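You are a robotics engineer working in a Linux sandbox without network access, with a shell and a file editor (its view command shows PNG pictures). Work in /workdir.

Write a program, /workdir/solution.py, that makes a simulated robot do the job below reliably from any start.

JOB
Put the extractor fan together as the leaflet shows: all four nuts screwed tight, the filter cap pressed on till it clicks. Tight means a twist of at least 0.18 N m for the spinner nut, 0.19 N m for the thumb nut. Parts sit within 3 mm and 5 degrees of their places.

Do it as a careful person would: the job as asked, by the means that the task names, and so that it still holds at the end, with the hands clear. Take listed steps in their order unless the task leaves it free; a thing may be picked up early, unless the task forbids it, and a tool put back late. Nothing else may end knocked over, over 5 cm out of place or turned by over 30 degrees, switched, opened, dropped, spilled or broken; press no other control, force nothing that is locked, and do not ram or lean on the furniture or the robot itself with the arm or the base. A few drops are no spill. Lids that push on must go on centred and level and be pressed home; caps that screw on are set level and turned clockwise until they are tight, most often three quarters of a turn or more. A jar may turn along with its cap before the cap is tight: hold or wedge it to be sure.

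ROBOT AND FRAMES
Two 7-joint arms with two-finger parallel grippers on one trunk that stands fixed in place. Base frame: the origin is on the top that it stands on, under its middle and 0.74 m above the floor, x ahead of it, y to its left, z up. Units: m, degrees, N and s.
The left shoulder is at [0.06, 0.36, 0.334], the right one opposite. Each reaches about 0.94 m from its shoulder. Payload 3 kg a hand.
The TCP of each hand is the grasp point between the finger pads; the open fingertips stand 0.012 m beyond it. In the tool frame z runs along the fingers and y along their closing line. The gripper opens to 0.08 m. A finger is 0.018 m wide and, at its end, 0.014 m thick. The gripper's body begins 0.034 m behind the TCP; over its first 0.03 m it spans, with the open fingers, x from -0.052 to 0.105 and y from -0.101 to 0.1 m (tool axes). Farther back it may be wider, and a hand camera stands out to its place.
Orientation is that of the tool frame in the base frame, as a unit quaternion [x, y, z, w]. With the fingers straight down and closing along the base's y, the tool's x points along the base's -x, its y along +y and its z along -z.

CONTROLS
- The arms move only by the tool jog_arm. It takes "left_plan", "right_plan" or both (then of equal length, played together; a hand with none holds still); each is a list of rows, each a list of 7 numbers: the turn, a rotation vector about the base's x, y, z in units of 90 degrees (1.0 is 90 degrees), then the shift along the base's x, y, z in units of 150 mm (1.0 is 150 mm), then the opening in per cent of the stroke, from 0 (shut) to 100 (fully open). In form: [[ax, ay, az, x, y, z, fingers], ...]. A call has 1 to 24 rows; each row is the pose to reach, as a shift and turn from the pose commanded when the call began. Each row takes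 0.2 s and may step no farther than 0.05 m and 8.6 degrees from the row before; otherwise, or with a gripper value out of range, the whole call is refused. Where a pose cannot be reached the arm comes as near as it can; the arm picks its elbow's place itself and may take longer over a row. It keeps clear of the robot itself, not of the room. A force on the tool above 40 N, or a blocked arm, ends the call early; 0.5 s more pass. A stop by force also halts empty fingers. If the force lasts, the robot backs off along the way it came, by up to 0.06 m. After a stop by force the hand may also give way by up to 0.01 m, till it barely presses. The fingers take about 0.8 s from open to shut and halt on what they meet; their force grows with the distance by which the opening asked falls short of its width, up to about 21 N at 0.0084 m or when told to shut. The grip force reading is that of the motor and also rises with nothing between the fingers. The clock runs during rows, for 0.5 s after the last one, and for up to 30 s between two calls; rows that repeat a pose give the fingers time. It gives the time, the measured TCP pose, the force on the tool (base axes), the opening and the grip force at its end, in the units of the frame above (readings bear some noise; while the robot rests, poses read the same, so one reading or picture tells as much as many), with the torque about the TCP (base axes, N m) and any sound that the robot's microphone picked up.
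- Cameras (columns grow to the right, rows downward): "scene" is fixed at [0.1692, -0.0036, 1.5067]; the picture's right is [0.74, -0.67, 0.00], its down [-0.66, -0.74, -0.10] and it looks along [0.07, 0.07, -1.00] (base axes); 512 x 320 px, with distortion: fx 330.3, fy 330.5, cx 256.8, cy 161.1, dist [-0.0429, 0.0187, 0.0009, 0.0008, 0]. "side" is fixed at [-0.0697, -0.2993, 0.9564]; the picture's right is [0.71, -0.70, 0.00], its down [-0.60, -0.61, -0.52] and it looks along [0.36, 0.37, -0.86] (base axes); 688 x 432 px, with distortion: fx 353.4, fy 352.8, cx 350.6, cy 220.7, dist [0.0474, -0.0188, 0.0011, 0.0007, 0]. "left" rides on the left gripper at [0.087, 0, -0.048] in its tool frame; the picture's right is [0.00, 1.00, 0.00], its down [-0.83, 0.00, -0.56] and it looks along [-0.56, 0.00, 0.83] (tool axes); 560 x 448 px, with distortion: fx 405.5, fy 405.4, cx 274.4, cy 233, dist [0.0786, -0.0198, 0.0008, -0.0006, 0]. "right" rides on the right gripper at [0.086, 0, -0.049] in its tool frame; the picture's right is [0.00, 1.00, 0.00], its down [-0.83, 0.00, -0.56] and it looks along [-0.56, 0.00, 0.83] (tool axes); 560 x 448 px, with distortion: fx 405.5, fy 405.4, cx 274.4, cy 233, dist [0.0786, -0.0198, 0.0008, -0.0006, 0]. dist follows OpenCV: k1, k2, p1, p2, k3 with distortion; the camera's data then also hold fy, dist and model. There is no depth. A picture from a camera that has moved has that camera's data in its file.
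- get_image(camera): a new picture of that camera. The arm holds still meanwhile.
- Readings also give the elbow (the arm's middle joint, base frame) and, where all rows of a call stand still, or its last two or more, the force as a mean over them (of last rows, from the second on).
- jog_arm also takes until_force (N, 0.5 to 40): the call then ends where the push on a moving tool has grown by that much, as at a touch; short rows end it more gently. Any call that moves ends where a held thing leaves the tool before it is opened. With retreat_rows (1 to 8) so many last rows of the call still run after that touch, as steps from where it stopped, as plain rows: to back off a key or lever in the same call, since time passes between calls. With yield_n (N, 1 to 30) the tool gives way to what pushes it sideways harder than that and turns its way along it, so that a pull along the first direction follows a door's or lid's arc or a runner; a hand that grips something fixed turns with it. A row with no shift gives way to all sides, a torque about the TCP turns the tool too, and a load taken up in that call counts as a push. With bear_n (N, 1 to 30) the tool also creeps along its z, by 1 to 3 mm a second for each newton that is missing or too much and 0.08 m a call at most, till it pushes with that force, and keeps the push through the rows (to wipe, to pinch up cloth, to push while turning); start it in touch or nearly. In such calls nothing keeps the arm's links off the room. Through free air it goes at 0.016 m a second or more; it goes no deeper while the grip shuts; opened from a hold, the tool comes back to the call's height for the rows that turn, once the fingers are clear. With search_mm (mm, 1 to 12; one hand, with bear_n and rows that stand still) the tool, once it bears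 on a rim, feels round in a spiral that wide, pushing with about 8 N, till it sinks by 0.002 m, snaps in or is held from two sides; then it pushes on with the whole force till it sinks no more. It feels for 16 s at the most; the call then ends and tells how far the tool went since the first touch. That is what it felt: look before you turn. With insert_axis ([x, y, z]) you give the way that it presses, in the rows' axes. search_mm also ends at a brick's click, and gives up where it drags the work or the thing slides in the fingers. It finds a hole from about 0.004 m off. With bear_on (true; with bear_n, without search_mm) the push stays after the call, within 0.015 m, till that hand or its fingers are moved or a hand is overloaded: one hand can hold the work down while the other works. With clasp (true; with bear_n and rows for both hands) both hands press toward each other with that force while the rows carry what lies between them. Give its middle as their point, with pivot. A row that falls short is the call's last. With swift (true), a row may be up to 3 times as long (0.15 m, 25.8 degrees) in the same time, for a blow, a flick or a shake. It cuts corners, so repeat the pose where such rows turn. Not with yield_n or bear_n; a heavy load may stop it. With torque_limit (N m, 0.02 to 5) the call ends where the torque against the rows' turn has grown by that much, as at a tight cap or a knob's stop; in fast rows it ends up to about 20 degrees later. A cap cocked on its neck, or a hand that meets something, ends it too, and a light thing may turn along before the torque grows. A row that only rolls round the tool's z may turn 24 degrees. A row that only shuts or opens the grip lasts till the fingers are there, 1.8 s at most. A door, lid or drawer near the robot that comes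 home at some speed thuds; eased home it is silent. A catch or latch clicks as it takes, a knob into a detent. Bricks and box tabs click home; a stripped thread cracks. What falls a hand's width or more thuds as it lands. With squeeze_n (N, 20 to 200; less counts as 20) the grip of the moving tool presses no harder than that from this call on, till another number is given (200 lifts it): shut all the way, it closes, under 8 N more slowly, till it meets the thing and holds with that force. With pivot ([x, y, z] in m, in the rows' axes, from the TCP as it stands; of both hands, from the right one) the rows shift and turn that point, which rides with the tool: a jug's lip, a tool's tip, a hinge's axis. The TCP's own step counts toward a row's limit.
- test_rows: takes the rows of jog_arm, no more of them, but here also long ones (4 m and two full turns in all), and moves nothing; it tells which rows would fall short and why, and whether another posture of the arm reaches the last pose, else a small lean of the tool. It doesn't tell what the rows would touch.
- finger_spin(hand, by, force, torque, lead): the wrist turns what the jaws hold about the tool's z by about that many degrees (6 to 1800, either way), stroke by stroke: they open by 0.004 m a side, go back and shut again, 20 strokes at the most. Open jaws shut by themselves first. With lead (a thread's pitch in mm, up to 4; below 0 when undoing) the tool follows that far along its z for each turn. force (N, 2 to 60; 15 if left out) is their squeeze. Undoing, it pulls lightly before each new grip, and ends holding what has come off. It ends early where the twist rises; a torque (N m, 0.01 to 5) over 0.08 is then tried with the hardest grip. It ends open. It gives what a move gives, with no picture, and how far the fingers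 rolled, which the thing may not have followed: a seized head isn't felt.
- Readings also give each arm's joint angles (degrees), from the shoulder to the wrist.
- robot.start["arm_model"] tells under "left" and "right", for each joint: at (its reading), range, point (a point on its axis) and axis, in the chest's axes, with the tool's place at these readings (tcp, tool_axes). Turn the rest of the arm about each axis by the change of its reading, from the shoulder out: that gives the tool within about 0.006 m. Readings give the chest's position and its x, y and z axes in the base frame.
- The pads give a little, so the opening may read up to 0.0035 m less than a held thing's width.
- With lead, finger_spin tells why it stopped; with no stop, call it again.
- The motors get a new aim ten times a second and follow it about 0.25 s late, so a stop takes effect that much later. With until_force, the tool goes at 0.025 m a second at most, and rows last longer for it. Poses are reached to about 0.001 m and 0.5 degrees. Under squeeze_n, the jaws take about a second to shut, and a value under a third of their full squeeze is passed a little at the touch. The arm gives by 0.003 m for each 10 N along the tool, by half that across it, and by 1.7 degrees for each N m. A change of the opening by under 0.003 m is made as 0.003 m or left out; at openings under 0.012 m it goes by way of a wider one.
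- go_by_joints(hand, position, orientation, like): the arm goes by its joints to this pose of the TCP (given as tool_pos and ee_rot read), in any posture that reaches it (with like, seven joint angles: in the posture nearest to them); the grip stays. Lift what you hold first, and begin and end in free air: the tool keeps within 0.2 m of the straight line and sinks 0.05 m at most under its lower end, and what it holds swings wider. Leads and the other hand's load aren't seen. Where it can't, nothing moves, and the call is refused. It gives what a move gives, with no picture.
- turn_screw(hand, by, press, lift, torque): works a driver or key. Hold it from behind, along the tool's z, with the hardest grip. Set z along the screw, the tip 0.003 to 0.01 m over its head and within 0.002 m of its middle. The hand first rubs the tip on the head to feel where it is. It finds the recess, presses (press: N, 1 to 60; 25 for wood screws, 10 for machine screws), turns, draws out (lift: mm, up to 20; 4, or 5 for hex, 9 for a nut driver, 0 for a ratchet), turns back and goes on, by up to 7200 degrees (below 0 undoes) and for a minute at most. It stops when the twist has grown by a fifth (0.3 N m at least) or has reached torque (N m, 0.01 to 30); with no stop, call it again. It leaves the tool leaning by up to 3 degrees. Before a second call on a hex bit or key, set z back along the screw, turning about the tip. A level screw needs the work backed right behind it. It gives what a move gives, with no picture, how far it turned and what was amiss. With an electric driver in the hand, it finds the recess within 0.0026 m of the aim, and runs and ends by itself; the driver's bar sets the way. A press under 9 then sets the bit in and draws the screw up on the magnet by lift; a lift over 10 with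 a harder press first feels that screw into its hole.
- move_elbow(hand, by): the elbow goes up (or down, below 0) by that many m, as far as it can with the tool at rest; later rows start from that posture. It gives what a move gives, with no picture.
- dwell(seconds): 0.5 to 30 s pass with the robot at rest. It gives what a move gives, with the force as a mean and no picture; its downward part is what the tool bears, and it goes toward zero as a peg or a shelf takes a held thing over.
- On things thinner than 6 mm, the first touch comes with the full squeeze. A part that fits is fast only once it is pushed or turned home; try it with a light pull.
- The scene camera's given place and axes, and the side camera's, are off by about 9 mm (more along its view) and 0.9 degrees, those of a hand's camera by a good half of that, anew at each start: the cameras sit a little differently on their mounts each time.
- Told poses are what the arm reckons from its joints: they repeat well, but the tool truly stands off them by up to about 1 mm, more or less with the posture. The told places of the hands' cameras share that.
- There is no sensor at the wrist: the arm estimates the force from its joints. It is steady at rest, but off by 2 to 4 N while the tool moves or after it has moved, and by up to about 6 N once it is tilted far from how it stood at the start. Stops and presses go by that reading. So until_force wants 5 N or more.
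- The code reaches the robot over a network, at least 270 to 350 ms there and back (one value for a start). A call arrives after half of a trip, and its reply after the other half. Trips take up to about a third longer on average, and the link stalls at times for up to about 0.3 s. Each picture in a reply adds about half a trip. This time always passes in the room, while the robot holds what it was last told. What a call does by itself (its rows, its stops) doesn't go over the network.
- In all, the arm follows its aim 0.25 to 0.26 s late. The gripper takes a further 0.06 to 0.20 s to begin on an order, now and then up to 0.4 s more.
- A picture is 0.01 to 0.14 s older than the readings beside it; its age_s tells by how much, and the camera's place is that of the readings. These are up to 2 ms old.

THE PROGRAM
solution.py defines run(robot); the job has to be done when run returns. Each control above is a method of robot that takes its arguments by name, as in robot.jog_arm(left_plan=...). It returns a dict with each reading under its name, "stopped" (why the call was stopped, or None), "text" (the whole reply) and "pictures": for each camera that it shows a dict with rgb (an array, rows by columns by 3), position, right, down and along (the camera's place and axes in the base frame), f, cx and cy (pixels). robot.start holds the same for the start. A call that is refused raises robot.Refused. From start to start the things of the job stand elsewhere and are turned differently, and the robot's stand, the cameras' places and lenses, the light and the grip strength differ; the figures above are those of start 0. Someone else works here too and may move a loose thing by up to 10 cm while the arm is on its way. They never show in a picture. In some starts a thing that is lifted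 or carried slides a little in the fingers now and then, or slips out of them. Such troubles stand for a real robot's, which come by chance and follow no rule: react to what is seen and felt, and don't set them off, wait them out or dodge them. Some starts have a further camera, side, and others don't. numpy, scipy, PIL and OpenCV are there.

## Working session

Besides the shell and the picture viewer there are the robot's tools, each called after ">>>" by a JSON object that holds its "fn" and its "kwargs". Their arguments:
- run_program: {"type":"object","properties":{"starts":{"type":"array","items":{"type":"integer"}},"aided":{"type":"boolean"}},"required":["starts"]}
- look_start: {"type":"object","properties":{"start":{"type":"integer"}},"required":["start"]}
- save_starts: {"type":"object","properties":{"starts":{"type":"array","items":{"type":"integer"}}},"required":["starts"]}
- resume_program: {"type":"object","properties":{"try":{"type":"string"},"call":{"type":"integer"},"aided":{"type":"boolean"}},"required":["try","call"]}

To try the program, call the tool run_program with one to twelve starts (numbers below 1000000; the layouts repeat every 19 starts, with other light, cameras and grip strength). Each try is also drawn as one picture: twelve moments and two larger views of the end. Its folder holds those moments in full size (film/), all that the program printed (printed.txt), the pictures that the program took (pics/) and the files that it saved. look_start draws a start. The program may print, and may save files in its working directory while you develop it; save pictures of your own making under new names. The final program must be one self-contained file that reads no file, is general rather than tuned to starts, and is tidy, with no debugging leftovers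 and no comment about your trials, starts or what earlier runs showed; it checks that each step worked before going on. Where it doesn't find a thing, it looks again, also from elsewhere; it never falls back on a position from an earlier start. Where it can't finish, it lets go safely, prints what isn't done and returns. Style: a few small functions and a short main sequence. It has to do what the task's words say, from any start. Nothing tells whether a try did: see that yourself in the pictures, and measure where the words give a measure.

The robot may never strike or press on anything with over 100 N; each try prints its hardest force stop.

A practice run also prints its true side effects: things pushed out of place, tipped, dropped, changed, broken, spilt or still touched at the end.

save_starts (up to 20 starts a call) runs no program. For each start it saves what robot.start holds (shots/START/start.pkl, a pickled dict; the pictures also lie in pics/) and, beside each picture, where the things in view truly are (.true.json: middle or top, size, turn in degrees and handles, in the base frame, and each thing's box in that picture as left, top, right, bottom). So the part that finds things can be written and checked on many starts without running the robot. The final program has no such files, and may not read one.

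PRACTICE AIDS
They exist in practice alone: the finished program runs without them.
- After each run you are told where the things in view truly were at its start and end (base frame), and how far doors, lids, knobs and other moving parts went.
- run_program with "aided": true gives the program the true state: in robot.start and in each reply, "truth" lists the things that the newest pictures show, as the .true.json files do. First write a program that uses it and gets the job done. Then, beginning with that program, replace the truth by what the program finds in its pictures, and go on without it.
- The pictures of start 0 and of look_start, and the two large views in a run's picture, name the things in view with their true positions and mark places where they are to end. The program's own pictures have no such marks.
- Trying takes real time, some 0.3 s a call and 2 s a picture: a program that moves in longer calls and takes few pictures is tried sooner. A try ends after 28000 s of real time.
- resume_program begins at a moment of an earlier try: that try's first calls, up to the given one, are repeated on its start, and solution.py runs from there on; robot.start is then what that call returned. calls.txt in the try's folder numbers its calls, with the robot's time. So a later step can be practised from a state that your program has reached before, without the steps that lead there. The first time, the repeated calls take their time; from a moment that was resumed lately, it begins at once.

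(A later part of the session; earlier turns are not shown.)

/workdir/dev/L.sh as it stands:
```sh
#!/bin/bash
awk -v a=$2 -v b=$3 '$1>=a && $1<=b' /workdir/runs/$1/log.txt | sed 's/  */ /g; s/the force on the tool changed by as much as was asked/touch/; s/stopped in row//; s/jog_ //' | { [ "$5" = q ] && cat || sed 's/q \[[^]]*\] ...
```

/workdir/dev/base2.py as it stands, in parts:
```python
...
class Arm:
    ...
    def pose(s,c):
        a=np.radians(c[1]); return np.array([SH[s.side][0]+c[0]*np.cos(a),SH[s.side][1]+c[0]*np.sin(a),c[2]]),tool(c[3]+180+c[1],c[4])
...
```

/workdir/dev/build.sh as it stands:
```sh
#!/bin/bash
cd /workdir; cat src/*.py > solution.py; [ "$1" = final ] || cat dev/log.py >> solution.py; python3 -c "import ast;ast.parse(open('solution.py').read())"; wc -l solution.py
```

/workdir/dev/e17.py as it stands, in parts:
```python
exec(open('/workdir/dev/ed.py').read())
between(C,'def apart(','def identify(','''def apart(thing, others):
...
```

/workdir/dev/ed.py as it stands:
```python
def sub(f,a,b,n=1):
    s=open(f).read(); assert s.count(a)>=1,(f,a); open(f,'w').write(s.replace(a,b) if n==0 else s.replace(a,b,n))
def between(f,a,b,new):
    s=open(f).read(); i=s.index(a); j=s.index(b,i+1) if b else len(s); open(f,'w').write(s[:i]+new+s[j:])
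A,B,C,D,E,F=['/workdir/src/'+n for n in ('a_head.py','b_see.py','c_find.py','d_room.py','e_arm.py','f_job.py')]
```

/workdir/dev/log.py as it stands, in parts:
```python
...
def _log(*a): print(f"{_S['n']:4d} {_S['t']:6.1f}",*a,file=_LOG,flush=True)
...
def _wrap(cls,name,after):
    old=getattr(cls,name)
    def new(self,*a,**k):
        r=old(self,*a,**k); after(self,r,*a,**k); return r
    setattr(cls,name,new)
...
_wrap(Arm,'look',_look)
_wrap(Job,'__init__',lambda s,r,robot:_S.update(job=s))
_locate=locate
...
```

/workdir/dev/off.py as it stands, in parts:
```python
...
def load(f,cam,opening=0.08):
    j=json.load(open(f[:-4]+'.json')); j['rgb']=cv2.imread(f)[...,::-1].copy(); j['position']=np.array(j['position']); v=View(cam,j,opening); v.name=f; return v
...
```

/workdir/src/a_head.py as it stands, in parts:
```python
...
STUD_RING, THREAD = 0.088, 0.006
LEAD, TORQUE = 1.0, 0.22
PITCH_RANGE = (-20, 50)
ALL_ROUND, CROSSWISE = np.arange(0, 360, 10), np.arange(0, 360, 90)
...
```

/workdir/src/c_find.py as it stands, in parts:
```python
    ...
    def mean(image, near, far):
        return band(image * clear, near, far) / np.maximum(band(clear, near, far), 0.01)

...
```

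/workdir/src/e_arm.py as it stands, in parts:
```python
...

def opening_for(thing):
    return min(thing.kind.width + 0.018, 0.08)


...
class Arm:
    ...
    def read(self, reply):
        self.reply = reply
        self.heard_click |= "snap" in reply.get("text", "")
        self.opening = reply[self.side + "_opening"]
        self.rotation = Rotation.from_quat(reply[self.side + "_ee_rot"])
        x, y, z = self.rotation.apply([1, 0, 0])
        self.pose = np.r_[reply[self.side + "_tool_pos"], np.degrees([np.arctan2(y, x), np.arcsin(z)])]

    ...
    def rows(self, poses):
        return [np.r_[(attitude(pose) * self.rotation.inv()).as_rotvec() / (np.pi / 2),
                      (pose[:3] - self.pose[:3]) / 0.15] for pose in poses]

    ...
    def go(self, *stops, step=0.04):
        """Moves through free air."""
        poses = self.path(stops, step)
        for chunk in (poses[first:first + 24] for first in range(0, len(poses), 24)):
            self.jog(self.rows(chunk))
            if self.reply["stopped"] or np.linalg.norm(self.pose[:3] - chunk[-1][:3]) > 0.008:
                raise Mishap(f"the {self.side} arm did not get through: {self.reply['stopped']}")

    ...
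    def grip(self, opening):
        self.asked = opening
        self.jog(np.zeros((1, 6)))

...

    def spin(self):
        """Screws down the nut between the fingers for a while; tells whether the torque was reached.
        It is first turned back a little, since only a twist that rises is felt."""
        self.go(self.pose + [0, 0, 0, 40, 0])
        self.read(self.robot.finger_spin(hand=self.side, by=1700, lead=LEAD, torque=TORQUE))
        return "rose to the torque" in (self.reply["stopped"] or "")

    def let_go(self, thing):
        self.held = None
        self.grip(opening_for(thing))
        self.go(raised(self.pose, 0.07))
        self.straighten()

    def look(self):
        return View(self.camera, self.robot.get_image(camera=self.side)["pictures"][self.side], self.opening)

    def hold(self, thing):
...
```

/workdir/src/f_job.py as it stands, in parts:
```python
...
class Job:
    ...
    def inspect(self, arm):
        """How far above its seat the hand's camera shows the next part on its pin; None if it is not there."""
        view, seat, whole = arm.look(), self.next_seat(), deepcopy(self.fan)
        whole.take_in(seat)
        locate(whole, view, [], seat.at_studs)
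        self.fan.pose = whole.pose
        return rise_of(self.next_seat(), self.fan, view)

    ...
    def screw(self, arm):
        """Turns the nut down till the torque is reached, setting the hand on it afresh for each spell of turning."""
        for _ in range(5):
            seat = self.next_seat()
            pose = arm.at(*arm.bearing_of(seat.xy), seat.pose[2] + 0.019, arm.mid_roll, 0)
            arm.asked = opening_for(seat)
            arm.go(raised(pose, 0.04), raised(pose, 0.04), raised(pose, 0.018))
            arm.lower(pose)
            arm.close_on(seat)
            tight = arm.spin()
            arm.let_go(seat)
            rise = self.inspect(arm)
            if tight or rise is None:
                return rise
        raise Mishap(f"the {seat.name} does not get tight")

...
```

View /workdir/runs/030_start90/film.png

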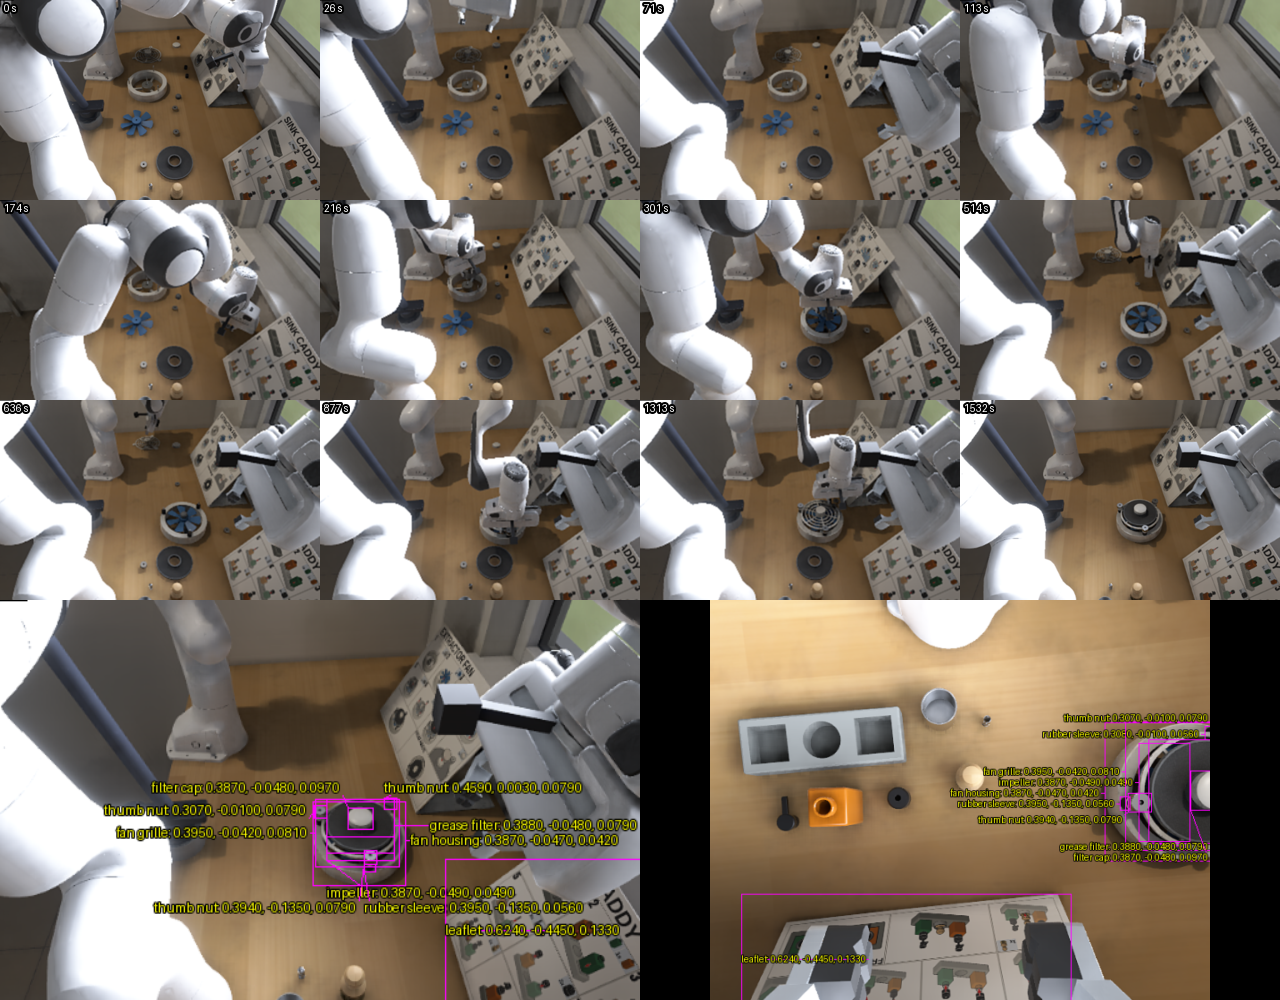

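```bash
cd /workdir && bash dev/L.sh 030_start90 200 236 220 q; bash dev/L.sh 030_start93 135 215 200
```

```text
 200 562.4 l {'until_force': 8} [ 0.3222 -0.0227 0.0651] w 0.017 F [-1.5, -0.9, 2.9] q [ 57 18 -2 143 2 19 -36] [' 18 (left hand): touch']
 201 563.8 . l [ 0.3222 -0.0227 0.0651] w 0.0352 F [-1.5, -1.0, 2.9] q [ 57 18 -2 143 2 19 -36] 
 202 565.0 . l [ 0.3222 -0.0224 0.1354] w 0.0352 F [0.1, -0.9, -0.3] q [ 58 6 -2 145 0 29 -34] 
 203 565.0 LOC housing [ 0.4024 -0.0591 -1.4759] sup 0.46 n 772 err [-0.6 -2.1] dz 0.5 tilt 0 yaw -0.6
 203 565.0 INSPECT sleeve -0.1 0.54 err [-0.7 -1.5] dz -0.0 tilt 0
 203 565.0 DONE 7 left
 204 565.0 PLAN sleeve ('left', array([ 0.513, 34.757, 0.019, -54.757, 0. ]))
 205 565.0 PLAN sleeve ('left', array([ 0.513, 34.757, 0.019, -54.757, 0. ]))
 206 572.9 . l [0.4811 0.6523 0.1184] w 0.0352 F [-1.4, -1.2, 0.6] q [ 4 19 -37 134 22 32 -70] 
 207 574.1 . l [0.4818 0.6521 0.1191] w 0.0352 F [0.6, 0.5, 1.2] q [ 4 19 -37 134 22 32 -70] 
 208 574.1 LOC sleeve [0.4805 0.6532 0. ] sup 0.82 n 110 err [ 1.5 -0.8] dz 0.0 tilt 0
 209 576.0 . l [0.4808 0.6536 0.0589] w 0.0352 F [0.6, 1.4, 1.1] q [ -3 28 -29 132 31 26 -77] 
 210 576.0 LOC sleeve [0.4807 0.6531 0. ] sup 0.90 n 150 err [ 1.7 -0.9] dz 0.0 tilt 0
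 211 577.5 . l [0.4807 0.6532 0.0398] w 0.0352 F [0.2, 0.2, 0.9] q [ -5 30 -26 132 34 24 -78] 
 212 581.0 l {'until_force': 8} [0.4801 0.6528 0.0183] w 0.0352 F [-1.9, 0.3, 1.5] q [ -7 33 -23 130 36 22 -80] 
 213 582.2 l [0.4805 0.6525 0.0196] w 0.0155 F [-1.4, -0.2, 6.2] q [ -7 33 -23 130 36 22 -80] [' 1 (left hand): the force on the tool passed its limit at 40 N (the readings are from after the stop)']
 214 583.6 . l [0.4807 0.653 0.0427] w 0.0155 F [-1.4, 0.6, -0.3] q [ -5 30 -26 132 33 24 -78] 
 215 583.6 PLAN sleeve ('left', array([ 0.554, -41.636, 0.065, -38.364, 0. ]))
 216 589.6 . l [0.4647 0.2515 0.067 ] w 0.0155 F [-0.8, 0.6, -2.3] q [ 37 14 -18 152 16 16 -55] 
 217 593.6 . l [ 0.4742 -0.0085 0.1362] w 0.0155 F [-0.9, 1.0, -0.4] q [ 55 19 -13 126 7 36 -44] 
 218 593.6 HELD sleeve err [-0.8 -2.4] dz 0.4 tilt 0
 218 593.6 LOC housing [ 0.4026 -0.0583 -1.4646] sup 0.45 n 746 err [-0.4 -1.3] dz 0.5 tilt 0 yaw 0.1
 219 596.2 . l [ 0.4736 -0.0059 0.1111] w 0.0155 F [-1.5, -0.2, 1.3] q [ 54 22 -12 127 8 32 -44] 
 220 600.7 l {'until_force': 8} [ 0.4741 -0.0074 0.0656] w 0.017 F [-0.8, -0.6, 1.1] q [ 53 28 -10 126 10 27 -46] [' 18 (left hand): touch']
 221 601.9 . l [ 0.4741 -0.0074 0.0655] w 0.0352 F [-0.6, -0.4, 0.7] q [ 53 28 -10 126 10 27 -46] 
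 222 603.2 . l [ 0.4739 -0.0068 0.1352] w 0.0352 F [-1.1, 0.4, -3.4] q [ 54 18 -12 127 6 35 -43] 
 223 603.2 LOC housing [ 0.4031 -0.0587 -1.469 ] sup 0.41 n 783 err [ 0.1 -1.7] dz 0.5 tilt 0 yaw -0.2
 223 603.2 INSPECT sleeve -0.0 0.52 err [-0.5 -1.2] dz -0.0 tilt 0
 223 603.2 DONE 6 left
 224 603.2 PLAN grille ('left', array([ 0.247, 30.457, 0.027, -20.457, 25. ]))
 225 603.2 PLAN grille ('left', array([ 0.247, 30.457, 0.027, -20.457, 25. ]))
 226 611.1 . l [0.2723 0.484 0.1269] w 0.0581 F [-0.1, 0.4, 0.7] q [ 16 -18 -48 166 -26 54 3] 
 227 611.1 LOC grille [ 0.2737 0.4856 -0.757 ] sup 0.66 n 2170 err [ 1.6 -0.2] dz -0.0 tilt 0 yaw -0.4
 228 613.9 . l [0.2737 0.4864 0.0681] w 0.0581 F [0.6, -1.3, 1.5] q [ 24 1 -51 166 -10 37 -8] 
 229 613.9 LOC grille [ 0.2739 0.4853 -0.7561] sup 0.58 n 1888 err [ 1.9 -0.4] dz -0.0 tilt 0 yaw -0.3
 230 616.4 . l [0.2738 0.4858 0.0465] w 0.0581 F [-0.6, -0.6, 2.3] q [ 26 10 -48 166 3 32 -17] 
 231 619.6 l {'until_force': 8} [0.2741 0.485 0.0269] w 0.0581 F [-1.0, -1.1, 1.2] q [ 22 16 -41 165 11 28 -22] 
 232 621.6 . l [0.274 0.4848 0.0268] w 0.0392 F [-1.1, -1.2, 1.3] q [ 21 16 -41 165 11 28 -22] 
 233 623.0 . l [0.2741 0.485 0.0524] w 0.0392 F [0.0, 0.0, -1.0] q [ 26 8 -50 166 0 33 -14] 
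 234 623.0 PLAN grille ('left', array([ 0.341, 50.711, 0.027, -50.711, 25. ]))
 235 626.4 . l [0.2759 0.6243 0.0512] w 0.0392 F [-0.7, -1.2, 1.3] q [ 11 21 -50 154 0 32 -40] 
 236 630.8 l {'until_force': 8} [0.2766 0.6237 0.027 ] w 0.0392 F [-1.6, -1.1, 3.9] q [ 6 26 -44 153 4 29 -42] [' 16 (left hand): touch']

 135 337.7 l {'until_force': 8} [0.3372 0.1872 0.0277] w 0.0582 F [0.6, 0.3, -0.2]  
 136 339.6 . l [0.3372 0.1872 0.0278] w 0.0381 F [0.7, 0.4, -0.2]  
 137 341.1 . l [0.3367 0.1864 0.0532] w 0.0381 F [0.1, 0.2, -1.7]  
 138 341.1 PLAN impeller ('left', array([ 0.444, -54.473, 0.064, -65.527, 0. ]))
 139 345.3 . l [ 0.3182 -0.0015 0.1357] w 0.0381 F [0.3, 1.1, -0.8]  
 140 345.3 HELD impeller err [-1.1 0. ] dz 0.1 tilt 0
 140 345.3 LOC housing [ 0.3187 -0.0009 4.9173] sup 0.57 n 108 err [0.7 0.1] dz 0.5 tilt 0 yaw -0.3
 141 346.9 . l [ 0.3195 -0.0004 0.1089] w 0.0381 F [1.4, 0.3, -1.2]  
 142 351.3 l {'until_force': 8} [ 0.3189 -0.001 0.0637] w 0.0381 F [0.2, 0.2, -1.0]  [' 18 (left hand): touch']
 143 352.5 . l [ 0.3189 -0.0009 0.0636] w 0.0581 F [0.2, 0.4, -1.1]  
 144 353.9 . l [ 0.3189 -0.0001 0.1336] w 0.0581 F [0.6, 1.2, -2.1]  
 145 353.9 LOC housing [ 0.319 -0.0013 4.9173] sup 0.36 n 811 err [ 1. -0.3] dz 0.5 tilt 0 yaw -0.3
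 145 353.9 INSPECT impeller 0.6 0.57 err [-1. 0.7] dz -0.0 tilt 0
 145 353.9 DONE 10 left
 146 353.9 PLAN spinner nut ('left', array([ 0.644, -37.279, 0.018, -22.721, 0. ]))
 147 353.9 PLAN spinner nut ('left', array([ 0.644, -37.279, 0.018, -22.721, 0. ]))
 148 358.8 . l [ 0.5716 -0.0305 0.1179] w 0.0451 F [-0.4, 0.0, -0.2]  
 149 358.8 LOC spinner nut [ 0.5729 -0.0291 0.1807] sup 0.43 n 172 err [ 0.9 -0.1] dz 0.0 tilt 0
 150 361.5 . l [ 0.5737 -0.029 0.0584] w 0.0451 F [0.1, 1.4, -0.9]  
 151 361.5 LOC spinner nut [ 0.5731 -0.0294 0.1807] sup 0.35 n 233 err [ 1.1 -0.4] dz -0.0 tilt 0
 152 364.5 . l [ 0.5728 -0.0293 0.0376] w 0.0451 F [0.4, 0.1, -1.1]  
 153 367.7 l {'until_force': 8} [ 0.5728 -0.03 0.0187] w 0.0451 F [-0.6, 1.2, -1.3]  
 154 369.6 . l [ 0.5728 -0.0298 0.0187] w 0.0267 F [-0.6, 1.1, -1.4]  
 155 371.0 . l [ 0.5737 -0.029 0.0426] w 0.0267 F [0.0, 1.1, -2.0]  
 156 371.0 PLAN spinner nut ('left', array([ 0.445, -54.361, 0.08 , -45.639, 0. ]))
 157 375.9 . l [ 0.3191 -0.0009 0.1257] w 0.0267 F [-0.3, 0.1, -1.8]  
 158 375.9 HELD spinner nut err [0.1 0.2] dz -0.0 tilt 0
 158 375.9 LOC housing [ 0.3189 -0.0007 4.9173] sup 0.45 n 674 err [0.9 0.3] dz 0.5 tilt 0 yaw -0.3
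 159 377.5 . l [ 0.3187 -0.0014 0.0998] w 0.0267 F [1.1, 0.2, -0.9]  
 160 380.1 l {'until_force': 8} [ 0.319 -0.0014 0.0908] w 0.0267 F [-2.0, 0.7, 0.6]  [' 9 (left hand): touch']
 161 384.6 l {'bear_n': 7, 'search_mm': 4} [ 0.3184 -0.0015 0.0861] w 0.0266 F [0.2, -0.3, 0.1]  ['the left tool went since the first touch: [-0.0001, 0.0, 0.0]', ' 2 (left hand): it sank and bears ag
 162 386.2 l {'until_force': 8} [ 0.3184 -0.0014 0.0861] w 0.0265 F [0.1, -0.3, -1.0]  [' 4 (left hand): touch']
 163 387.6 . l [ 0.3184 -0.0014 0.086 ] w 0.0447 F [-0.2, 0.3, 0.1]  
 164 388.9 . l [ 0.3182 -0.0011 0.1559] w 0.0447 F [0.1, -0.7, -2.1]  
 165 388.9 LOC housing [ 0.319 -0.0004 4.9173] sup 0.37 n 1025 err [1. 0.6] dz 0.5 tilt 0 yaw -0.3
 165 388.9 INSPECT spinner nut 6.5 0.37 err [1. 0.6] dz 6.0 tilt 0
 166 391.1 . l [ 0.3193 -0.0009 0.0992] w 0.0447 F [0.8, 0.8, -0.6]  
 167 394.3 l {'until_force': 8} [ 0.3189 -0.0003 0.081 ] w 0.0447 F [0.0, 0.9, -0.5]  
 168 395.6 . l [ 0.3188 -0.0002 0.0812] w 0.0267 F [-1.3, 0.9, -0.7]  
 169 397.6 . l [ 0.3184 -0.0001 0.0809] w 0.0269 F [-3.7, 0.3, -0.7]  
 170 464.0 l fing {'by': 1700, 'lead': 1.0, 'torque': 0.22} [0.3168 0.002 0.0779] w 0.0419 F [0.7, 0.1, -1.0]  ['fingers rolled: 1130.0', 'strokes: 7']
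 171 465.6 . l [0.3173 0.0016 0.0779] w 0.0448 F [0.6, 0.6, -0.6]  
 172 466.8 . l [0.3169 0.0022 0.1474] w 0.0448 F [-0.6, 0.1, -1.5]  
 173 470.1 . l go_b [0.3167 0.0027 0.1475] w 0.0448 F [1.3, 1.8, -1.4]  
 174 470.1 LOC housing [0.3171 0.0018 4.9173] sup 0.23 n 918 err [ 1.1 -0.2] dz 0.5 tilt 0 yaw -4.3
 174 470.1 INSPECT spinner nut 3.8 0.45 err [ 1.1 -0.2] dz 3.0 tilt 0
 175 475.6 . l [0.3175 0.0015 0.0994] w 0.0448 F [-0.4, 1.4, -0.5]  
 176 478.8 l {'until_force': 8} [0.3169 0.002 0.0802] w 0.0448 F [0.2, 1.2, -0.6]  
 177 480.1 . l [0.3167 0.002 0.0804] w 0.0269 F [-0.5, 1.9, -0.5]  
 178 482.1 . l [0.3167 0.0019 0.0805] w 0.0269 F [-3.9, 2.1, 0.5]  
 179 555.4 l fing {'by': 1700, 'lead': 1.0, 'torque': 0.22} [0.3131 0.0085 0.077 ] w 0.0427 F [0.1, 1.5, -0.2]  ['fingers rolled: 1082.0', 'strokes: 8', 'stopped: the twist at the wrist rose to the to
 180 556.9 . l [0.3131 0.0085 0.0769] w 0.0456 F [0.1, 1.5, -0.2]  
 181 558.3 . l [0.3125 0.0084 0.1474] w 0.0456 F [-0.7, 0.1, -1.7]  
 182 561.2 . l go_b [0.313 0.0085 0.1469] w 0.0456 F [-0.2, 0.0, -1.4]  
 183 561.2 LOC housing [0.3167 0.0029 4.9173] sup 0.19 n 995 err [ 4.7 -5.1] dz 0.5 tilt 0 yaw 2.7
 183 561.2 INSPECT spinner nut None 0.2 err [ 4.7 -5.1] dz -0.0 tilt 0
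 183 561.2 MISHAP the spinner nut is not seen in its place
 184 567.5 . l [0.4289 0.3438 0.4228] w 0.0456 F [-0.8, 0.8, -0.9]  
 185 570.2 . l [0.375 0.4874 0.4806] w 0.0456 F [-1.4, -1.2, -1.7]  
 186 572.2 . l [0.5239 0.4838 0.4191] w 0.0797 F [-2.4, -0.4, -0.5]  
 188 575.4 . l [0.5237 0.1727 0.42 ] w 0.0797 F [-0.6, 0.8, -0.7]  
 190 577.7 . l [0.3711 0.1425 0.4508] w 0.0797 F [0.3, 1.6, -1.4]  
 192 582.3 . l [0.4171 0.4901 0.4494] w 0.0797 F [-0.3, 0.7, -2.3]  
 194 585.4 . l [0.3754 0.4876 0.4801] w 0.0797 F [-0.7, 0.6, -1.2]  
 196 589.2 . r [ 0.3011 -0.0161 0.4494] w 0.0797 F [1.9, -2.1, -0.7]  
 198 591.6 . r [ 0.4468 -0.0123 0.4199] w 0.0797 F [0.7, -1.0, -1.3]  
 200 594.5 . r [ 0.5234 -0.2354 0.4202] w 0.0797 F [0.5, -0.9, -2.0]  
 202 597.0 . r [ 0.4181 -0.3912 0.48 ] w 0.0797 F [-0.3, -1.4, -2.5]  
 203 597.0 SURVEY [('housing', [0.313, 0.008]), ('grille', [0.347, 0.739]), ('filter', [0.137, -0.096]), ('cap', [0.521, 0.597]), ('sleeve', [0.431, 0.365]), ('sleeve', [0.425, 0.432]), ('sleeve', [0.
 204 597.0 PLAN spinner nut ('right', array([ 0.447, 55.498, 0.08 , 44.502, 0. ]))
 205 625.9 . r [ 0.3545 -0.0392 0.126 ] w 0.0797 F [0.0, 0.1, -0.7]  
 206 627.5 . r [0.3132 0.0085 0.1261] w 0.0797 F [0.3, -1.7, -0.6]  
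 207 627.5 LOC housing [0.313 0.0085 4.8645] sup 0.57 n 772 err [1. 0.5] dz 0.5 tilt 0 yaw -0.3
 208 627.5 LOC housing [0.313 0.0085 4.8645] sup 0.61 n 876 err [1. 0.5] dz 0.5 tilt 0 yaw -0.3
 208 627.5 INSPECT spinner nut -0.4 0.57 err [1. 0.5] dz -0.0 tilt 0
 209 630.1 . r [0.3137 0.0084 0.0979] w 0.0447 F [0.8, -0.7, -2.1]  
 210 633.1 r {'until_force': 8} [0.3129 0.0085 0.0818] w 0.0447 F [0.5, -0.5, -1.7]  
 211 634.6 . r [0.3124 0.0083 0.0819] w 0.026 F [-3.0, -1.8, -2.1]  
 212 636.6 . r [0.3125 0.0084 0.082 ] w 0.026 F [-0.3, -1.3, -1.4]  
 213 649.9 r fing {'by': 1700, 'lead': 1.0, 'torque': 0.22} [0.3124 0.0083 0.0818] w 0.0414 F [0.9, -1.1, -0.1]  ['fingers rolled: 22.0', 'strokes: 2', 'stopped: the twist at the wrist rose to the tor
 214 651.4 . r [0.3124 0.0083 0.0818] w 0.0445 F [1.0, -1.2, 0.0]  
 215 652.7 . r [0.3121 0.008 0.1516] w 0.0445 F [0.9, 1.2, -0.9]  
```

```bash
cd /workdir && grep -n finger_spin runs/030_start82/calls.txt | cut -c1-120; cat > solution.py <<'EOF'
import numpy as np
def run(robot):
    s=robot.start
    side=min(('left','right'),key=lambda a:s[a+'_tool_pos'][2])
    def jog(rows,**o): return robot.jog_arm(**{side+'_plan':rows},**o)
    def yaw():
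        T=robot.get_image(camera=side).get('truth',[]); p=np.array(s[side+'_tool_pos'])
        n=[t for t in T if 'nut' in t['name'] and np.linalg.norm(np.array(t['centre'][:2])-p[:2])<0.01]
        h=[t for t in T if t['name']=='fan housing']
        return n and n[0]['yaw'], h and h[0]['yaw']
    print(side,s[side+'_moment'],yaw())
    r=jog([[0,0,0,0,0,0,0]]); print('shut',r[side+'_moment'],r[side+'_opening'],r[side+'_finger_force'],yaw())
    for k in range(16):
        r=jog([[0,0,-1.0/90,0,0,0,0]]*4)
        q=r[side+'_ee_rot']
        print(k,round(float(np.degrees(2*np.arctan2(q[1],q[0]))),1),r[side+'_moment'][2],yaw(),r['stopped'] or '', 'CRACK' if 'crack' in r['text'] else '')
EOF
```

```text
144:144 379.2 s finger_spin
153:153 462.8 s finger_spin
162:162 496.7 s finger_spin
269:269 775.5 s finger_spin
278:278 865.2 s finger_spin
305:305 976.4 s finger_spin
314:314 1067.1 s finger_spin
343:343 1185.4 s finger_spin
352:352 1275.9 s finger_spin
```

>>> {"fn": "resume_program", "kwargs": {"try": "030_start82", "call": 162, "aided": true}}

```text
start 82: the program ran to its end; ended at 534 s after 35 calls; force stops 0; side effects: vent spinner is still touched; picture: runs/031_start82/film.png
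truly, at the start (base frame, m): fan housing middle [0.299, 0.337, 0.042], turned 177.0 degrees; impeller middle [0.162, 0.114, 0.013], turned 94.0 degrees; rubber sleeve middle [0.44, 0.232, 0.01], turned -136.0 degrees; rubber sleeve middle [0.415, 0.149, 0.01], turned -68.0 degrees; rubber sleeve middle [0.468, 0.323, 0.01], turned 113.0 degrees; fan grille middle [0.32, 0.566, 0.015], turned 92.0 degrees; grease filter middle [0.351, -0.241, 0.009], turned -115.0 degrees; spinner nut middle [0.456, -0.051, 0.01], turned -63.0 degrees; thumb nut middle [0.373, 0.067, 0.008], turned -94.0 degrees; thumb nut middle [0.211, -0.026, 0.008], turned 167.0 degrees; thumb nut middle [0.292, 0.123, 0.008], turned 102.0 degrees; filter cap middle [0.587, 0.556, 0.009], turned -110.0 degrees; leaflet middle [0.611, 0.159, 0.133], turned -93.0 degrees
truly, at the end (base frame, m): fan housing middle [0.369, -0.054, 0.042], turned 110.0 degrees; impeller middle [0.37, -0.053, 0.049], turned 55.0 degrees; rubber sleeve middle [0.44, 0.232, 0.01], turned -136.0 degrees; rubber sleeve middle [0.415, 0.149, 0.01], turned -68.0 degrees; rubber sleeve middle [0.468, 0.323, 0.01], turned 113.0 degrees; fan grille middle [0.32, 0.566, 0.015], turned 92.0 degrees; grease filter middle [0.351, -0.241, 0.009], turned -115.0 degrees; spinner nut middle [0.369, -0.054, 0.072], turned 167.0 degrees; thumb nut middle [0.362, 0.109, 0.008], turned -85.0 degrees; thumb nut middle [0.211, -0.026, 0.008], turned 167.0 degrees; thumb nut middle [0.292, 0.123, 0.008], turned 102.0 degrees; filter cap middle [0.587, 0.556, 0.009], turned -110.0 degrees; leaflet middle [0.611, 0.159, 0.133], turned -93.0 degrees; pump spring middle [0.25, -0.37, 0.013], turned -180.0 degrees; pot brush middle [0.335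, -0.405, 0.041], turned -180.0 degrees; brush cup middle [0.23, -0.44, 0.024], turned -180.0 degrees
right [0.19, 0.04, -0.05] (178.0, 110.0)
shut [0.25, 0.03, -0.04] 0.0265 32.1 (178.0, 110.0)
0 193.1 0.15 (178.0, 110.0)  
1 192.0 0.09 (177.0, 110.0)  
2 191.3 0.16 (177.0, 110.0)  
3 190.1 0.17 (176.0, 110.0)  
4 189.2 0.23 (175.0, 110.0)  
5 188.3 0.19 (174.0, 110.0)  
6 187.1 0.21 (173.0, 110.0)  
7 186.2 0.24 (173.0, 110.0)  
8 185.3 0.26 (172.0, 110.0)  
9 184.1 0.38 (171.0, 110.0)  
10 183.0 0.31 (170.0, 110.0)  
11 182.3 0.34 (170.0, 110.0)  
12 181.1 0.31 (169.0, 110.0)  
13 180.5 0.39 (168.0, 110.0)  
14 179.2 0.28 (168.0, 110.0)  
15 178.5 0.38 (167.0, 110.0)
```

>>> {"fn": "resume_program", "kwargs": {"try": "030_start82", "call": 278, "aided": true}}

```text
start 82: the program ran to its end; ended at 902 s after 35 calls; force stops 0; side effects: vent nut is still touched; picture: runs/032_start82/film.png
truly, at the start (base frame, m): fan housing middle [0.299, 0.337, 0.042], turned 177.0 degrees; impeller middle [0.162, 0.114, 0.013], turned 94.0 degrees; rubber sleeve middle [0.44, 0.232, 0.01], turned -136.0 degrees; rubber sleeve middle [0.415, 0.149, 0.01], turned -68.0 degrees; rubber sleeve middle [0.468, 0.323, 0.01], turned 113.0 degrees; fan grille middle [0.32, 0.566, 0.015], turned 92.0 degrees; grease filter middle [0.351, -0.241, 0.009], turned -115.0 degrees; spinner nut middle [0.456, -0.051, 0.01], turned -63.0 degrees; thumb nut middle [0.373, 0.067, 0.008], turned -94.0 degrees; thumb nut middle [0.211, -0.026, 0.008], turned 167.0 degrees; thumb nut middle [0.292, 0.123, 0.008], turned 102.0 degrees; filter cap middle [0.587, 0.556, 0.009], turned -110.0 degrees; leaflet middle [0.611, 0.159, 0.133], turned -93.0 degrees
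truly, at the end (base frame, m): fan housing middle [0.364, -0.057, 0.042], turned 109.0 degrees; impeller middle [0.365, -0.056, 0.049], turned 55.0 degrees; rubber sleeve middle [0.28, -0.086, 0.056], turned -66.0 degrees; rubber sleeve middle [0.43, -0.115, 0.056], turned -90.0 degrees; rubber sleeve middle [0.381, 0.029, 0.056], turned 44.0 degrees; fan grille middle [0.366, -0.048, 0.081], turned -11.0 degrees; grease filter middle [0.351, -0.241, 0.009], turned -115.0 degrees; thumb nut middle [0.362, 0.109, 0.008], turned -85.0 degrees; thumb nut middle [0.43, -0.115, 0.079], turned 69.0 degrees; thumb nut middle [0.292, 0.123, 0.008], turned 102.0 degrees; filter cap middle [0.587, 0.556, 0.009], turned -110.0 degrees; pot brush middle [0.335, -0.405, 0.041], turned -180.0 degrees; pump spring middle [0.25, -0.37, 0.013], turned -180.0 degrees; leaflet middle [0.611, 0.159, 0.133], turned -93.0 degrees; brush cup middle [0.23, -0.44, 0.024], turned -180.0 degrees; pump collar middle [0.355, -0.515, 0.015], turned 180.0 degrees
left [-0.23, 0.09, 0.1] (77.0, 109.0)
shut [-0.24, 0.01, 0.02] 0.0247 31.7 (77.0, 109.0)
0 -28.7 0.34 (77.0, 109.0)  
1 -29.7 0.32 (76.0, 109.0)  
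2 -30.6 0.42 (76.0, 109.0)  
3 -31.7 0.25 (75.0, 109.0)  
4 -32.5 0.29 (75.0, 109.0)  
5 -33.5 0.36 (74.0, 109.0)  
6 -34.6 0.36 (73.0, 109.0)  
7 -35.5 0.37 (73.0, 109.0)  
8 -36.5 0.3 (72.0, 109.0)  
9 -37.7 0.42 (71.0, 109.0)  
10 -38.5 0.26 (71.0, 109.0)  
11 -39.7 0.43 (70.0, 109.0)  
12 -40.5 0.32 (70.0, 109.0)  
13 -41.5 0.32 (69.0, 109.0)  
14 -42.5 0.43 (69.0, 109.0)  
15 -43.6 0.35 (69.0, 109.0)
```

```bash
cd /workdir && cat > solution.py <<'EOF'
import numpy as np
def run(robot):
    s=robot.start
    side=min(('left','right'),key=lambda a:s[a+'_tool_pos'][2])
    def jog(rows,**o): return robot.jog_arm(**{side+'_plan':rows},**o)
    def yaw():
        T=robot.get_image(camera=side).get('truth',[]); p=np.array(s[side+'_tool_pos'])
        n=[t for t in T if 'nut' in t['name'] and np.linalg.norm(np.array(t['centre'][:2])-p[:2])<0.01]
        h=[t for t in T if t['name']=='fan housing']
        return n and n[0]['yaw'], h and h[0]['yaw']
    def tq(n=10):
        m=[robot.dwell(seconds=0.5)[side+'_moment'][2] for _ in range(n)]; return round(np.mean(m),3),round(np.std(m),3)
    print(side,'open',tq(20),yaw())
    r=jog([[0,0,0,0,0,0,0]]); print('shut',tq(20),yaw())
    for k,d in enumerate([1,1,1,2,2,3,3,3,4,4,5,5,6,8,10,10,15,15]):
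        r=jog([[0,0,-d*f/90,0,0,0,0] for f in (.25,.5,.75,1,1)])
        q=r[side+'_ee_rot']
        print(k,round(float(np.degrees(2*np.arctan2(q[1],q[0]))),1),tq(),yaw(),r['stopped'] or '', [l for l in r['text'].split('\n') if 'heard' in l])
EOF
```

```text
(no output)
```

>>> {"fn": "resume_program", "kwargs": {"try": "030_start82", "call": 162, "aided": true}}

```text
start 82: the program ran to its end; ended at 838 s after 259 calls; force stops 0; side effects: vent spinner is still touched; picture: runs/033_start82/film.png
truly, at the start (base frame, m): fan housing middle [0.299, 0.337, 0.042], turned 177.0 degrees; impeller middle [0.162, 0.114, 0.013], turned 94.0 degrees; rubber sleeve middle [0.44, 0.232, 0.01], turned -136.0 degrees; rubber sleeve middle [0.415, 0.149, 0.01], turned -68.0 degrees; rubber sleeve middle [0.468, 0.323, 0.01], turned 113.0 degrees; fan grille middle [0.32, 0.566, 0.015], turned 92.0 degrees; grease filter middle [0.351, -0.241, 0.009], turned -115.0 degrees; spinner nut middle [0.456, -0.051, 0.01], turned -63.0 degrees; thumb nut middle [0.373, 0.067, 0.008], turned -94.0 degrees; thumb nut middle [0.211, -0.026, 0.008], turned 167.0 degrees; thumb nut middle [0.292, 0.123, 0.008], turned 102.0 degrees; filter cap middle [0.587, 0.556, 0.009], turned -110.0 degrees; leaflet middle [0.611, 0.159, 0.133], turned -93.0 degrees
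truly, at the end (base frame, m): fan housing middle [0.369, -0.054, 0.042], turned 109.0 degrees; impeller middle [0.37, -0.053, 0.049], turned 54.0 degrees; rubber sleeve middle [0.44, 0.232, 0.01], turned -136.0 degrees; rubber sleeve middle [0.415, 0.149, 0.01], turned -68.0 degrees; rubber sleeve middle [0.468, 0.323, 0.01], turned 113.0 degrees; fan grille middle [0.32, 0.566, 0.015], turned 92.0 degrees; grease filter middle [0.351, -0.241, 0.009], turned -115.0 degrees; spinner nut middle [0.369, -0.054, 0.072], turned 164.0 degrees; thumb nut middle [0.362, 0.109, 0.008], turned -85.0 degrees; thumb nut middle [0.211, -0.026, 0.008], turned 167.0 degrees; thumb nut middle [0.292, 0.123, 0.008], turned 102.0 degrees; filter cap middle [0.587, 0.556, 0.009], turned -110.0 degrees; leaflet middle [0.611, 0.159, 0.133], turned -93.0 degrees; pump spring middle [0.25, -0.37, 0.013], turned -180.0 degrees; pot brush middle [0.335, -0.405, 0.041], turned -180.0 degrees; brush cup middle [0.23, -0.44, 0.024], turned -180.0 degrees
right open (np.float64(-0.045), np.float64(0.007)) (178.0, 110.0)
shut (np.float64(-0.072), np.float64(0.041)) (178.0, 110.0)
0 193.2 (np.float64(-0.004), np.float64(0.052)) (178.0, 110.0)  []
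1 192.1 (np.float64(-0.01), np.float64(0.074)) (177.0, 110.0)  []
2 191.1 (np.float64(-0.031), np.float64(0.055)) (176.0, 110.0)  []
3 188.9 (np.float64(-0.072), np.float64(0.077)) (175.0, 110.0)  []
4 187.2 (np.float64(-0.076), np.float64(0.037)) (173.0, 110.0)  []
5 184.2 (np.float64(0.042), np.float64(0.062)) (171.0, 110.0)  []
6 181.5 (np.float64(0.107), np.float64(0.073)) (169.0, 110.0)  []
7 178.5 (np.float64(0.15), np.float64(0.052)) (166.0, 110.0)  []
8 174.3 (np.float64(0.181), np.float64(0.06)) (166.0, 110.0)  []
9 170.4 (np.float64(0.132), np.float64(0.043)) (165.0, 110.0)  []
10 164.9 (np.float64(0.054), np.float64(0.05)) (165.0, 110.0)  []
11 160.2 (np.float64(-0.005), np.float64(0.041)) (165.0, 110.0)  []
12 153.7 (np.float64(-0.162), np.float64(0.055)) (166.0, 110.0)  []
13 146.6 (np.float64(0.195), np.float64(0.039)) (165.0, 110.0)  []
14 136.2 (np.float64(0.174), np.float64(0.067)) (165.0, 110.0)  []
15 126.0 (np.float64(-0.019), np.float64(0.033)) (165.0, 110.0)  []
16 111.3 (np.float64(0.168), np.float64(0.071)) (164.0, 110.0)  []
17 95.8 (np.float64(0.018), np.float64(0.107)) (164.0, 109.0)  []
```

>>> {"fn": "resume_program", "kwargs": {"try": "030_start82", "call": 278, "aided": true}}

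```text
start 82: the program ran to its end; ended at 1206 s after 259 calls; force stops 0; side effects: vent nut is still touched; picture: runs/034_start82/film.png
truly, at the start (base frame, m): fan housing middle [0.299, 0.337, 0.042], turned 177.0 degrees; impeller middle [0.162, 0.114, 0.013], turned 94.0 degrees; rubber sleeve middle [0.44, 0.232, 0.01], turned -136.0 degrees; rubber sleeve middle [0.415, 0.149, 0.01], turned -68.0 degrees; rubber sleeve middle [0.468, 0.323, 0.01], turned 113.0 degrees; fan grille middle [0.32, 0.566, 0.015], turned 92.0 degrees; grease filter middle [0.351, -0.241, 0.009], turned -115.0 degrees; spinner nut middle [0.456, -0.051, 0.01], turned -63.0 degrees; thumb nut middle [0.373, 0.067, 0.008], turned -94.0 degrees; thumb nut middle [0.211, -0.026, 0.008], turned 167.0 degrees; thumb nut middle [0.292, 0.123, 0.008], turned 102.0 degrees; filter cap middle [0.587, 0.556, 0.009], turned -110.0 degrees; leaflet middle [0.611, 0.159, 0.133], turned -93.0 degrees
truly, at the end (base frame, m): fan housing middle [0.362, -0.057, 0.042], turned 108.0 degrees; impeller middle [0.363, -0.056, 0.049], turned 54.0 degrees; rubber sleeve middle [0.278, -0.085, 0.056], turned -67.0 degrees; rubber sleeve middle [0.427, -0.116, 0.056], turned -90.0 degrees; fan grille middle [0.365, -0.048, 0.081], turned -12.0 degrees; grease filter middle [0.351, -0.241, 0.009], turned -115.0 degrees; thumb nut middle [0.362, 0.109, 0.008], turned -85.0 degrees; thumb nut middle [0.427, -0.116, 0.079], turned 68.0 degrees; thumb nut middle [0.292, 0.123, 0.008], turned 102.0 degrees; filter cap middle [0.587, 0.556, 0.009], turned -110.0 degrees; pot brush middle [0.335, -0.405, 0.041], turned -180.0 degrees; pump spring middle [0.25, -0.37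, 0.013], turned -180.0 degrees; leaflet middle [0.611, 0.159, 0.133], turned -93.0 degrees; brush cup middle [0.23, -0.44, 0.024], turned -180.0 degrees; pump collar middle [0.355, -0.515, 0.015], turned 180.0 degrees; leaflet middle [0.624, -0.495, 0.133], turned -90.0 degrees
left open (np.float64(0.103), np.float64(0.005)) (77.0, 109.0)
shut (np.float64(0.14), np.float64(0.08)) (77.0, 109.0)
0 -28.9 (np.float64(0.189), np.float64(0.058)) (77.0, 109.0)  []
1 -29.8 (np.float64(0.202), np.float64(0.045)) (76.0, 109.0)  []
2 -30.7 (np.float64(0.239), np.float64(0.064)) (76.0, 109.0)  []
3 -32.6 (np.float64(0.284), np.float64(0.051)) (74.0, 109.0)  []
4 -34.4 (np.float64(0.313), np.float64(0.052)) (73.0, 109.0)  []
5 -37.4 (np.float64(0.371), np.float64(0.086)) (70.0, 109.0)  []
6 -40.5 (np.float64(0.421), np.float64(0.048)) (70.0, 109.0)  []
7 -43.5 (np.float64(0.331), np.float64(0.069)) (69.0, 109.0)  []
8 -47.6 (np.float64(0.294), np.float64(0.061)) (69.0, 109.0)  []
9 -51.6 (np.float64(0.266), np.float64(0.026)) (68.0, 109.0)  []
10 -56.8 (np.float64(0.153), np.float64(0.053)) (68.0, 109.0)  []
11 -62.3 (np.float64(0.112), np.float64(0.052)) (69.0, 109.0)  []
12 -67.6 (np.float64(0.121), np.float64(0.079)) (69.0, 109.0)  []
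13 -75.3 (np.float64(0.132), np.float64(0.067)) (68.0, 109.0)  []
14 -86.0 (np.float64(-0.058), np.float64(0.087)) (68.0, 109.0)  []
15 264.1 (np.float64(0.023), np.float64(0.08)) (68.0, 109.0)  []
16 249.4 (np.float64(0.205), np.float64(0.083)) (68.0, 109.0)  []
17 236.2 (np.float64(0.082), np.float64(0.063)) (68.0, 108.0)  []
```

```bash
cd /workdir; cat > dev/t45.py <<'EOF'
import pickle,sys,glob,numpy as np,re
for d in sorted(glob.glob(f'/workdir/runs/{sys.argv[1]}_*')):
    E=pickle.load(open(d+'/views.pkl','rb')); tracks={}
    for e in E:
        T=e['truth']; h=[t for t in T if t['name']=='fan housing']
        if not h: continue
        h=h[0]
        for t in T:
            if 'nut' in t['name'] and t['centre'][2]>0.06 and t['tilt']<5:
                v=np.array(t['centre'][:2])-h['centre'][:2]
                key='S' if 'spinner' in t['name'] else 'T%d'%(round((np.degrees(np.arctan2(v[1],v[0]))-h['yaw']-90)/120)%3)
                if np.hypot(*v)<0.1: tracks.setdefault(key,[]).append((t['centre'][2],t['yaw']-h['yaw']))
    F=re.findall(r'FF (\S+)',open(d+'/log.txt').read())
    print(d[-11:],' '.join(f"{k}:{(v[0][1]-v[-1][1]+180)%360-180:4.0f} ({(v[0][0]-v[-1][0])*1000:.0f})" for k,v in sorted(tracks.items())),F[:4])
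EOF
python3 dev/t45.py 030; python3 - <<'EOF'
import pickle
E=pickle.load(open('/workdir/runs/030_start82/views.pkl','rb'))
print([t for t in E[-1]['truth'] if 'nut' in t['name']][:1])
EOF
```

```text
030_start82 S:  10 (47) T0:  36 (46) T1:  17 (47) T2:  18 (47) []
030_start83 S:   6 (47) T0:  15 (47) T1:  19 (48) T2:  34 (47) []
030_start84 S:   8 (46) T0:  18 (47) T1:  17 (48) T2:  18 (47) []
030_start85 S:  16 (47) T0: -10 (47) T1:  13 (47) T2:  13 (47) []
030_start86 S: 131 (46) T0:  13 (47) T1:  17 (48) T2:  20 (47) []
030_start87 S: -16 (46) T0:  18 (47) T1:  17 (47) T2:  20 (47) []
030_start88 S:   8 (46) T0:  21 (47) T1:  18 (47) T2:  19 (47) []
030_start89 S:   7 (45) T0:  13 (46) T1:  15 (47) T2:  16 (48) []
030_start90 S:  13 (46) T0:  31 (46) T1:  16 (47) T2:  18 (48) []
030_start91 S:  11 (45) T0:  17 (48) T1:  17 (47) T2:  15 (47) []
030_start92 S:   6 (46) T0:  15 (47) T1:  14 (47) T2:  17 (44) []
030_start93 S:  11 (45) T0:  17 (48) T1:   0 (47) T2:  55 (47) []
[{'name': 'spinner nut', 'centre': [0.356, -0.047, 0.072], 'size': [0.028, 0.028, 0.02], 'yaw': 176.0, 'tilt': 0, 'foot_top_z': [0.062, 0.082]}]
```

```bash
cd /workdir && sed -i "s/t\['centre'\]\[2\]>0.06 and/0.06<t['centre'][2]<0.087 and/" dev/t45.py && python3 dev/t45.py 030; python3 dev/t45.py 025; grep -l . runs/0*/printed.txt | wc -l; grep -h -i "finger_force\|grip force" runs/*/printed.txt | head -5; ls shots | tr '\n' ' '
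```

```text
030_start82 S:  11 (6) T0:  35 (6) T1:  17 (6) T2:  18 (6) []
030_start83 S:   6 (6) T0:  16 (6) T1:  18 (6) T2:  33 (6) []
030_start84 S:   8 (6) T0:  18 (6) T1:  18 (6) T2:  17 (6) []
030_start85 S:  10 (6) T0:  -9 (6) T1:  13 (6) T2:  14 (6) []
030_start86 S: 131 (6) T0:  15 (6) T1:  18 (6) T2:  20 (6) []
030_start87 S: -17 (6) T0:  18 (6) T1:  17 (6) T2:  21 (6) []
030_start88 S:   8 (6) T0:  23 (6) T1:  18 (6) T2:  19 (6) []
030_start89 S:   6 (6) T0:  14 (6) T1:  15 (6) T2:  14 (6) []
030_start90 S:  13 (6) T0:  28 (6) T1:  16 (6) T2:  18 (6) []
030_start91 S:  12 (6) T0:  13 (6) T1:  16 (6) T2:  14 (6) []
030_start92 S:   6 (6) T0:  11 (6) T1:  14 (6) T2:  17 (6) []
030_start93 S:   8 (6) T0:  17 (6) T1:   1 (6) T2:  55 (6) []
025_start65 S:   8 (6) T0:  17 (6) T1:  20 (6) T2:  19 (6) []
025_start67 S:  13 (6) T0:  15 (6) T2:  14 (6) []
025_start68 S:  10 (6) T0:  21 (6) T1:  19 (6) T2:  16 (6) []
025_start71 S:   8 (6) T0:  18 (6) T1:  16 (6) T2:  18 (6) []
025_start72 S:   9 (6) T0:  14 (6) T1:  30 (6) T2:  14 (6) []
025_start74  []
025_start75 S:  15 (6) T1:  26 (6) T2:  74 (6) []
025_start76 S:   8 (6) T0:  18 (6) T1:  21 (6) T2:  19 (6) []
025_start78 S:   9 (6) T0:  16 (6) T1:  16 (6) T2:  16 (6) []
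025_start79 S:  11 (6) T0:  37 (6) T1:  19 (6) T2:  24 (6) []
025_start80 S:   9 (6) T0:  16 (6) T1:  31 (6) T2:  33 (6) []
025_start81 S:   6 (6) []
123
left_finger_force: 0.1
right_finger_force: 0.1
dict_keys(['stopped', 'text', 't', 'left_tool_pos', 'left_ee_rot', 'left_ft_force', 'left_moment', 'left_opening', 'left_finger_force', 'left_joint angles', 'left_elbow', 'right_tool_pos', 'right_ee_rot', 'right_ft_force', 'right_moment', 'right_opening', 'right_finger_force', 'right_joint angles', 'right_elbow', "right joints allow a turn about the tool's z of", 'chest position', 'chest axes', 'truth', 'pictures'])
left_finger_force: 0.0
right_finger_force: 0.1
0 10 11 12 13 14 15 16 17 18 2 3 4 5 6 7 8 9 
```

```bash
cd /workdir && python3 - <<'EOF'
exec(open('/workdir/dev/ed.py').read())
sub(A,"LEAD, TORQUE = 1.0, 0.22\n","LEAD, SEATED_TORQUE, TORQUE_LIMIT = 1.0, 0.22, 0.5\n")
between(E,"    def spin(self):","    def let_go",
'''    def spin(self):
        """Screws down the nut between the fingers for a while; tells whether it has come to its seat.
        It is first turned back a little, since only a twist that rises is felt."""
        self.go(rolled(self.pose, 40))
        self.read(self.robot.finger_spin(hand=self.side, by=1700, lead=LEAD, torque=SEATED_TORQUE))
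        self.asked = self.opening
        return "rose to the torque" in (self.reply["stopped"] or "")

    def tighten(self):
        """Turns a seated nut on with the hardest grip, till the twist is ample or the fingers slide round it.
        The twist reading is too unsteady to stop at the least that is asked."""
        self.go(rolled(self.pose, 60))
        self.grip(0)
        self.jog(self.rows([rolled(self.pose, -turn) for turn in range(3, 61, 3)]), torque_limit=TORQUE_LIMIT)

''')
sub(E,"def opening_for(thing):","def rolled(pose, by):\n    return pose + [0, 0, 0, by, 0]\n\n\ndef opening_for(thing):")
sub(F,"""            tight = arm.spin()
            arm.let_go(seat)
            rise = self.inspect(arm)
            if tight or rise is None:
""","""            if seated := arm.spin():
                arm.tighten()
            self.fan.pose[:2] += arm.pose[:2] - seat.xy
            arm.let_go(seat)
            rise = self.inspect(arm)
            if seated or rise is None:
""")
sub(F,'"""Turns the nut down till the torque is reached, setting the hand on it afresh for each spell of turning."""',
 '"""Turns the nut down till it is tight. That may drag the fan, so the hand is set on afresh for each spell."""')
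sub('/workdir/dev/log.py',"_wrap(Job,'__init__'","_wrap(Arm,'tighten',lambda s,r:_log('FF',s.reply[s.side+'_finger_force'],s.reply[s.side+'_moment'][2],s.reply['stopped']))\n_wrap(Job,'__init__'")
EOF
bash dev/build.sh; python3 - <<'EOF'
import re,glob,numpy as np
# hand shift during finger_spin against the nut's true shift
import pickle
err=[]
for d in sorted(glob.glob('/workdir/runs/030_*')):
    E={e['n']:e for e in pickle.load(open(d+'/views.pkl','rb'))}
    for l in open(d+'/log.txt'):
        if ' fing ' in l:
            n=int(l.split()[0]); p=np.array(re.search(r'\} \[([^]]*)\]',l).group(1).split(),float)
            e=E[min(k for k in E if k>n)]
            c=[np.array(t['centre'][:2]) for t in e['truth'] if 'nut' in t['name']]
            if c: err.append(min(np.linalg.norm(q-p[:2]) for q in c))
print(len(err),np.percentile(err,[50,90,100]).round(4))
EOF
```

```text
1203 solution.py
125 [0.0008 0.0016 0.0031]
```

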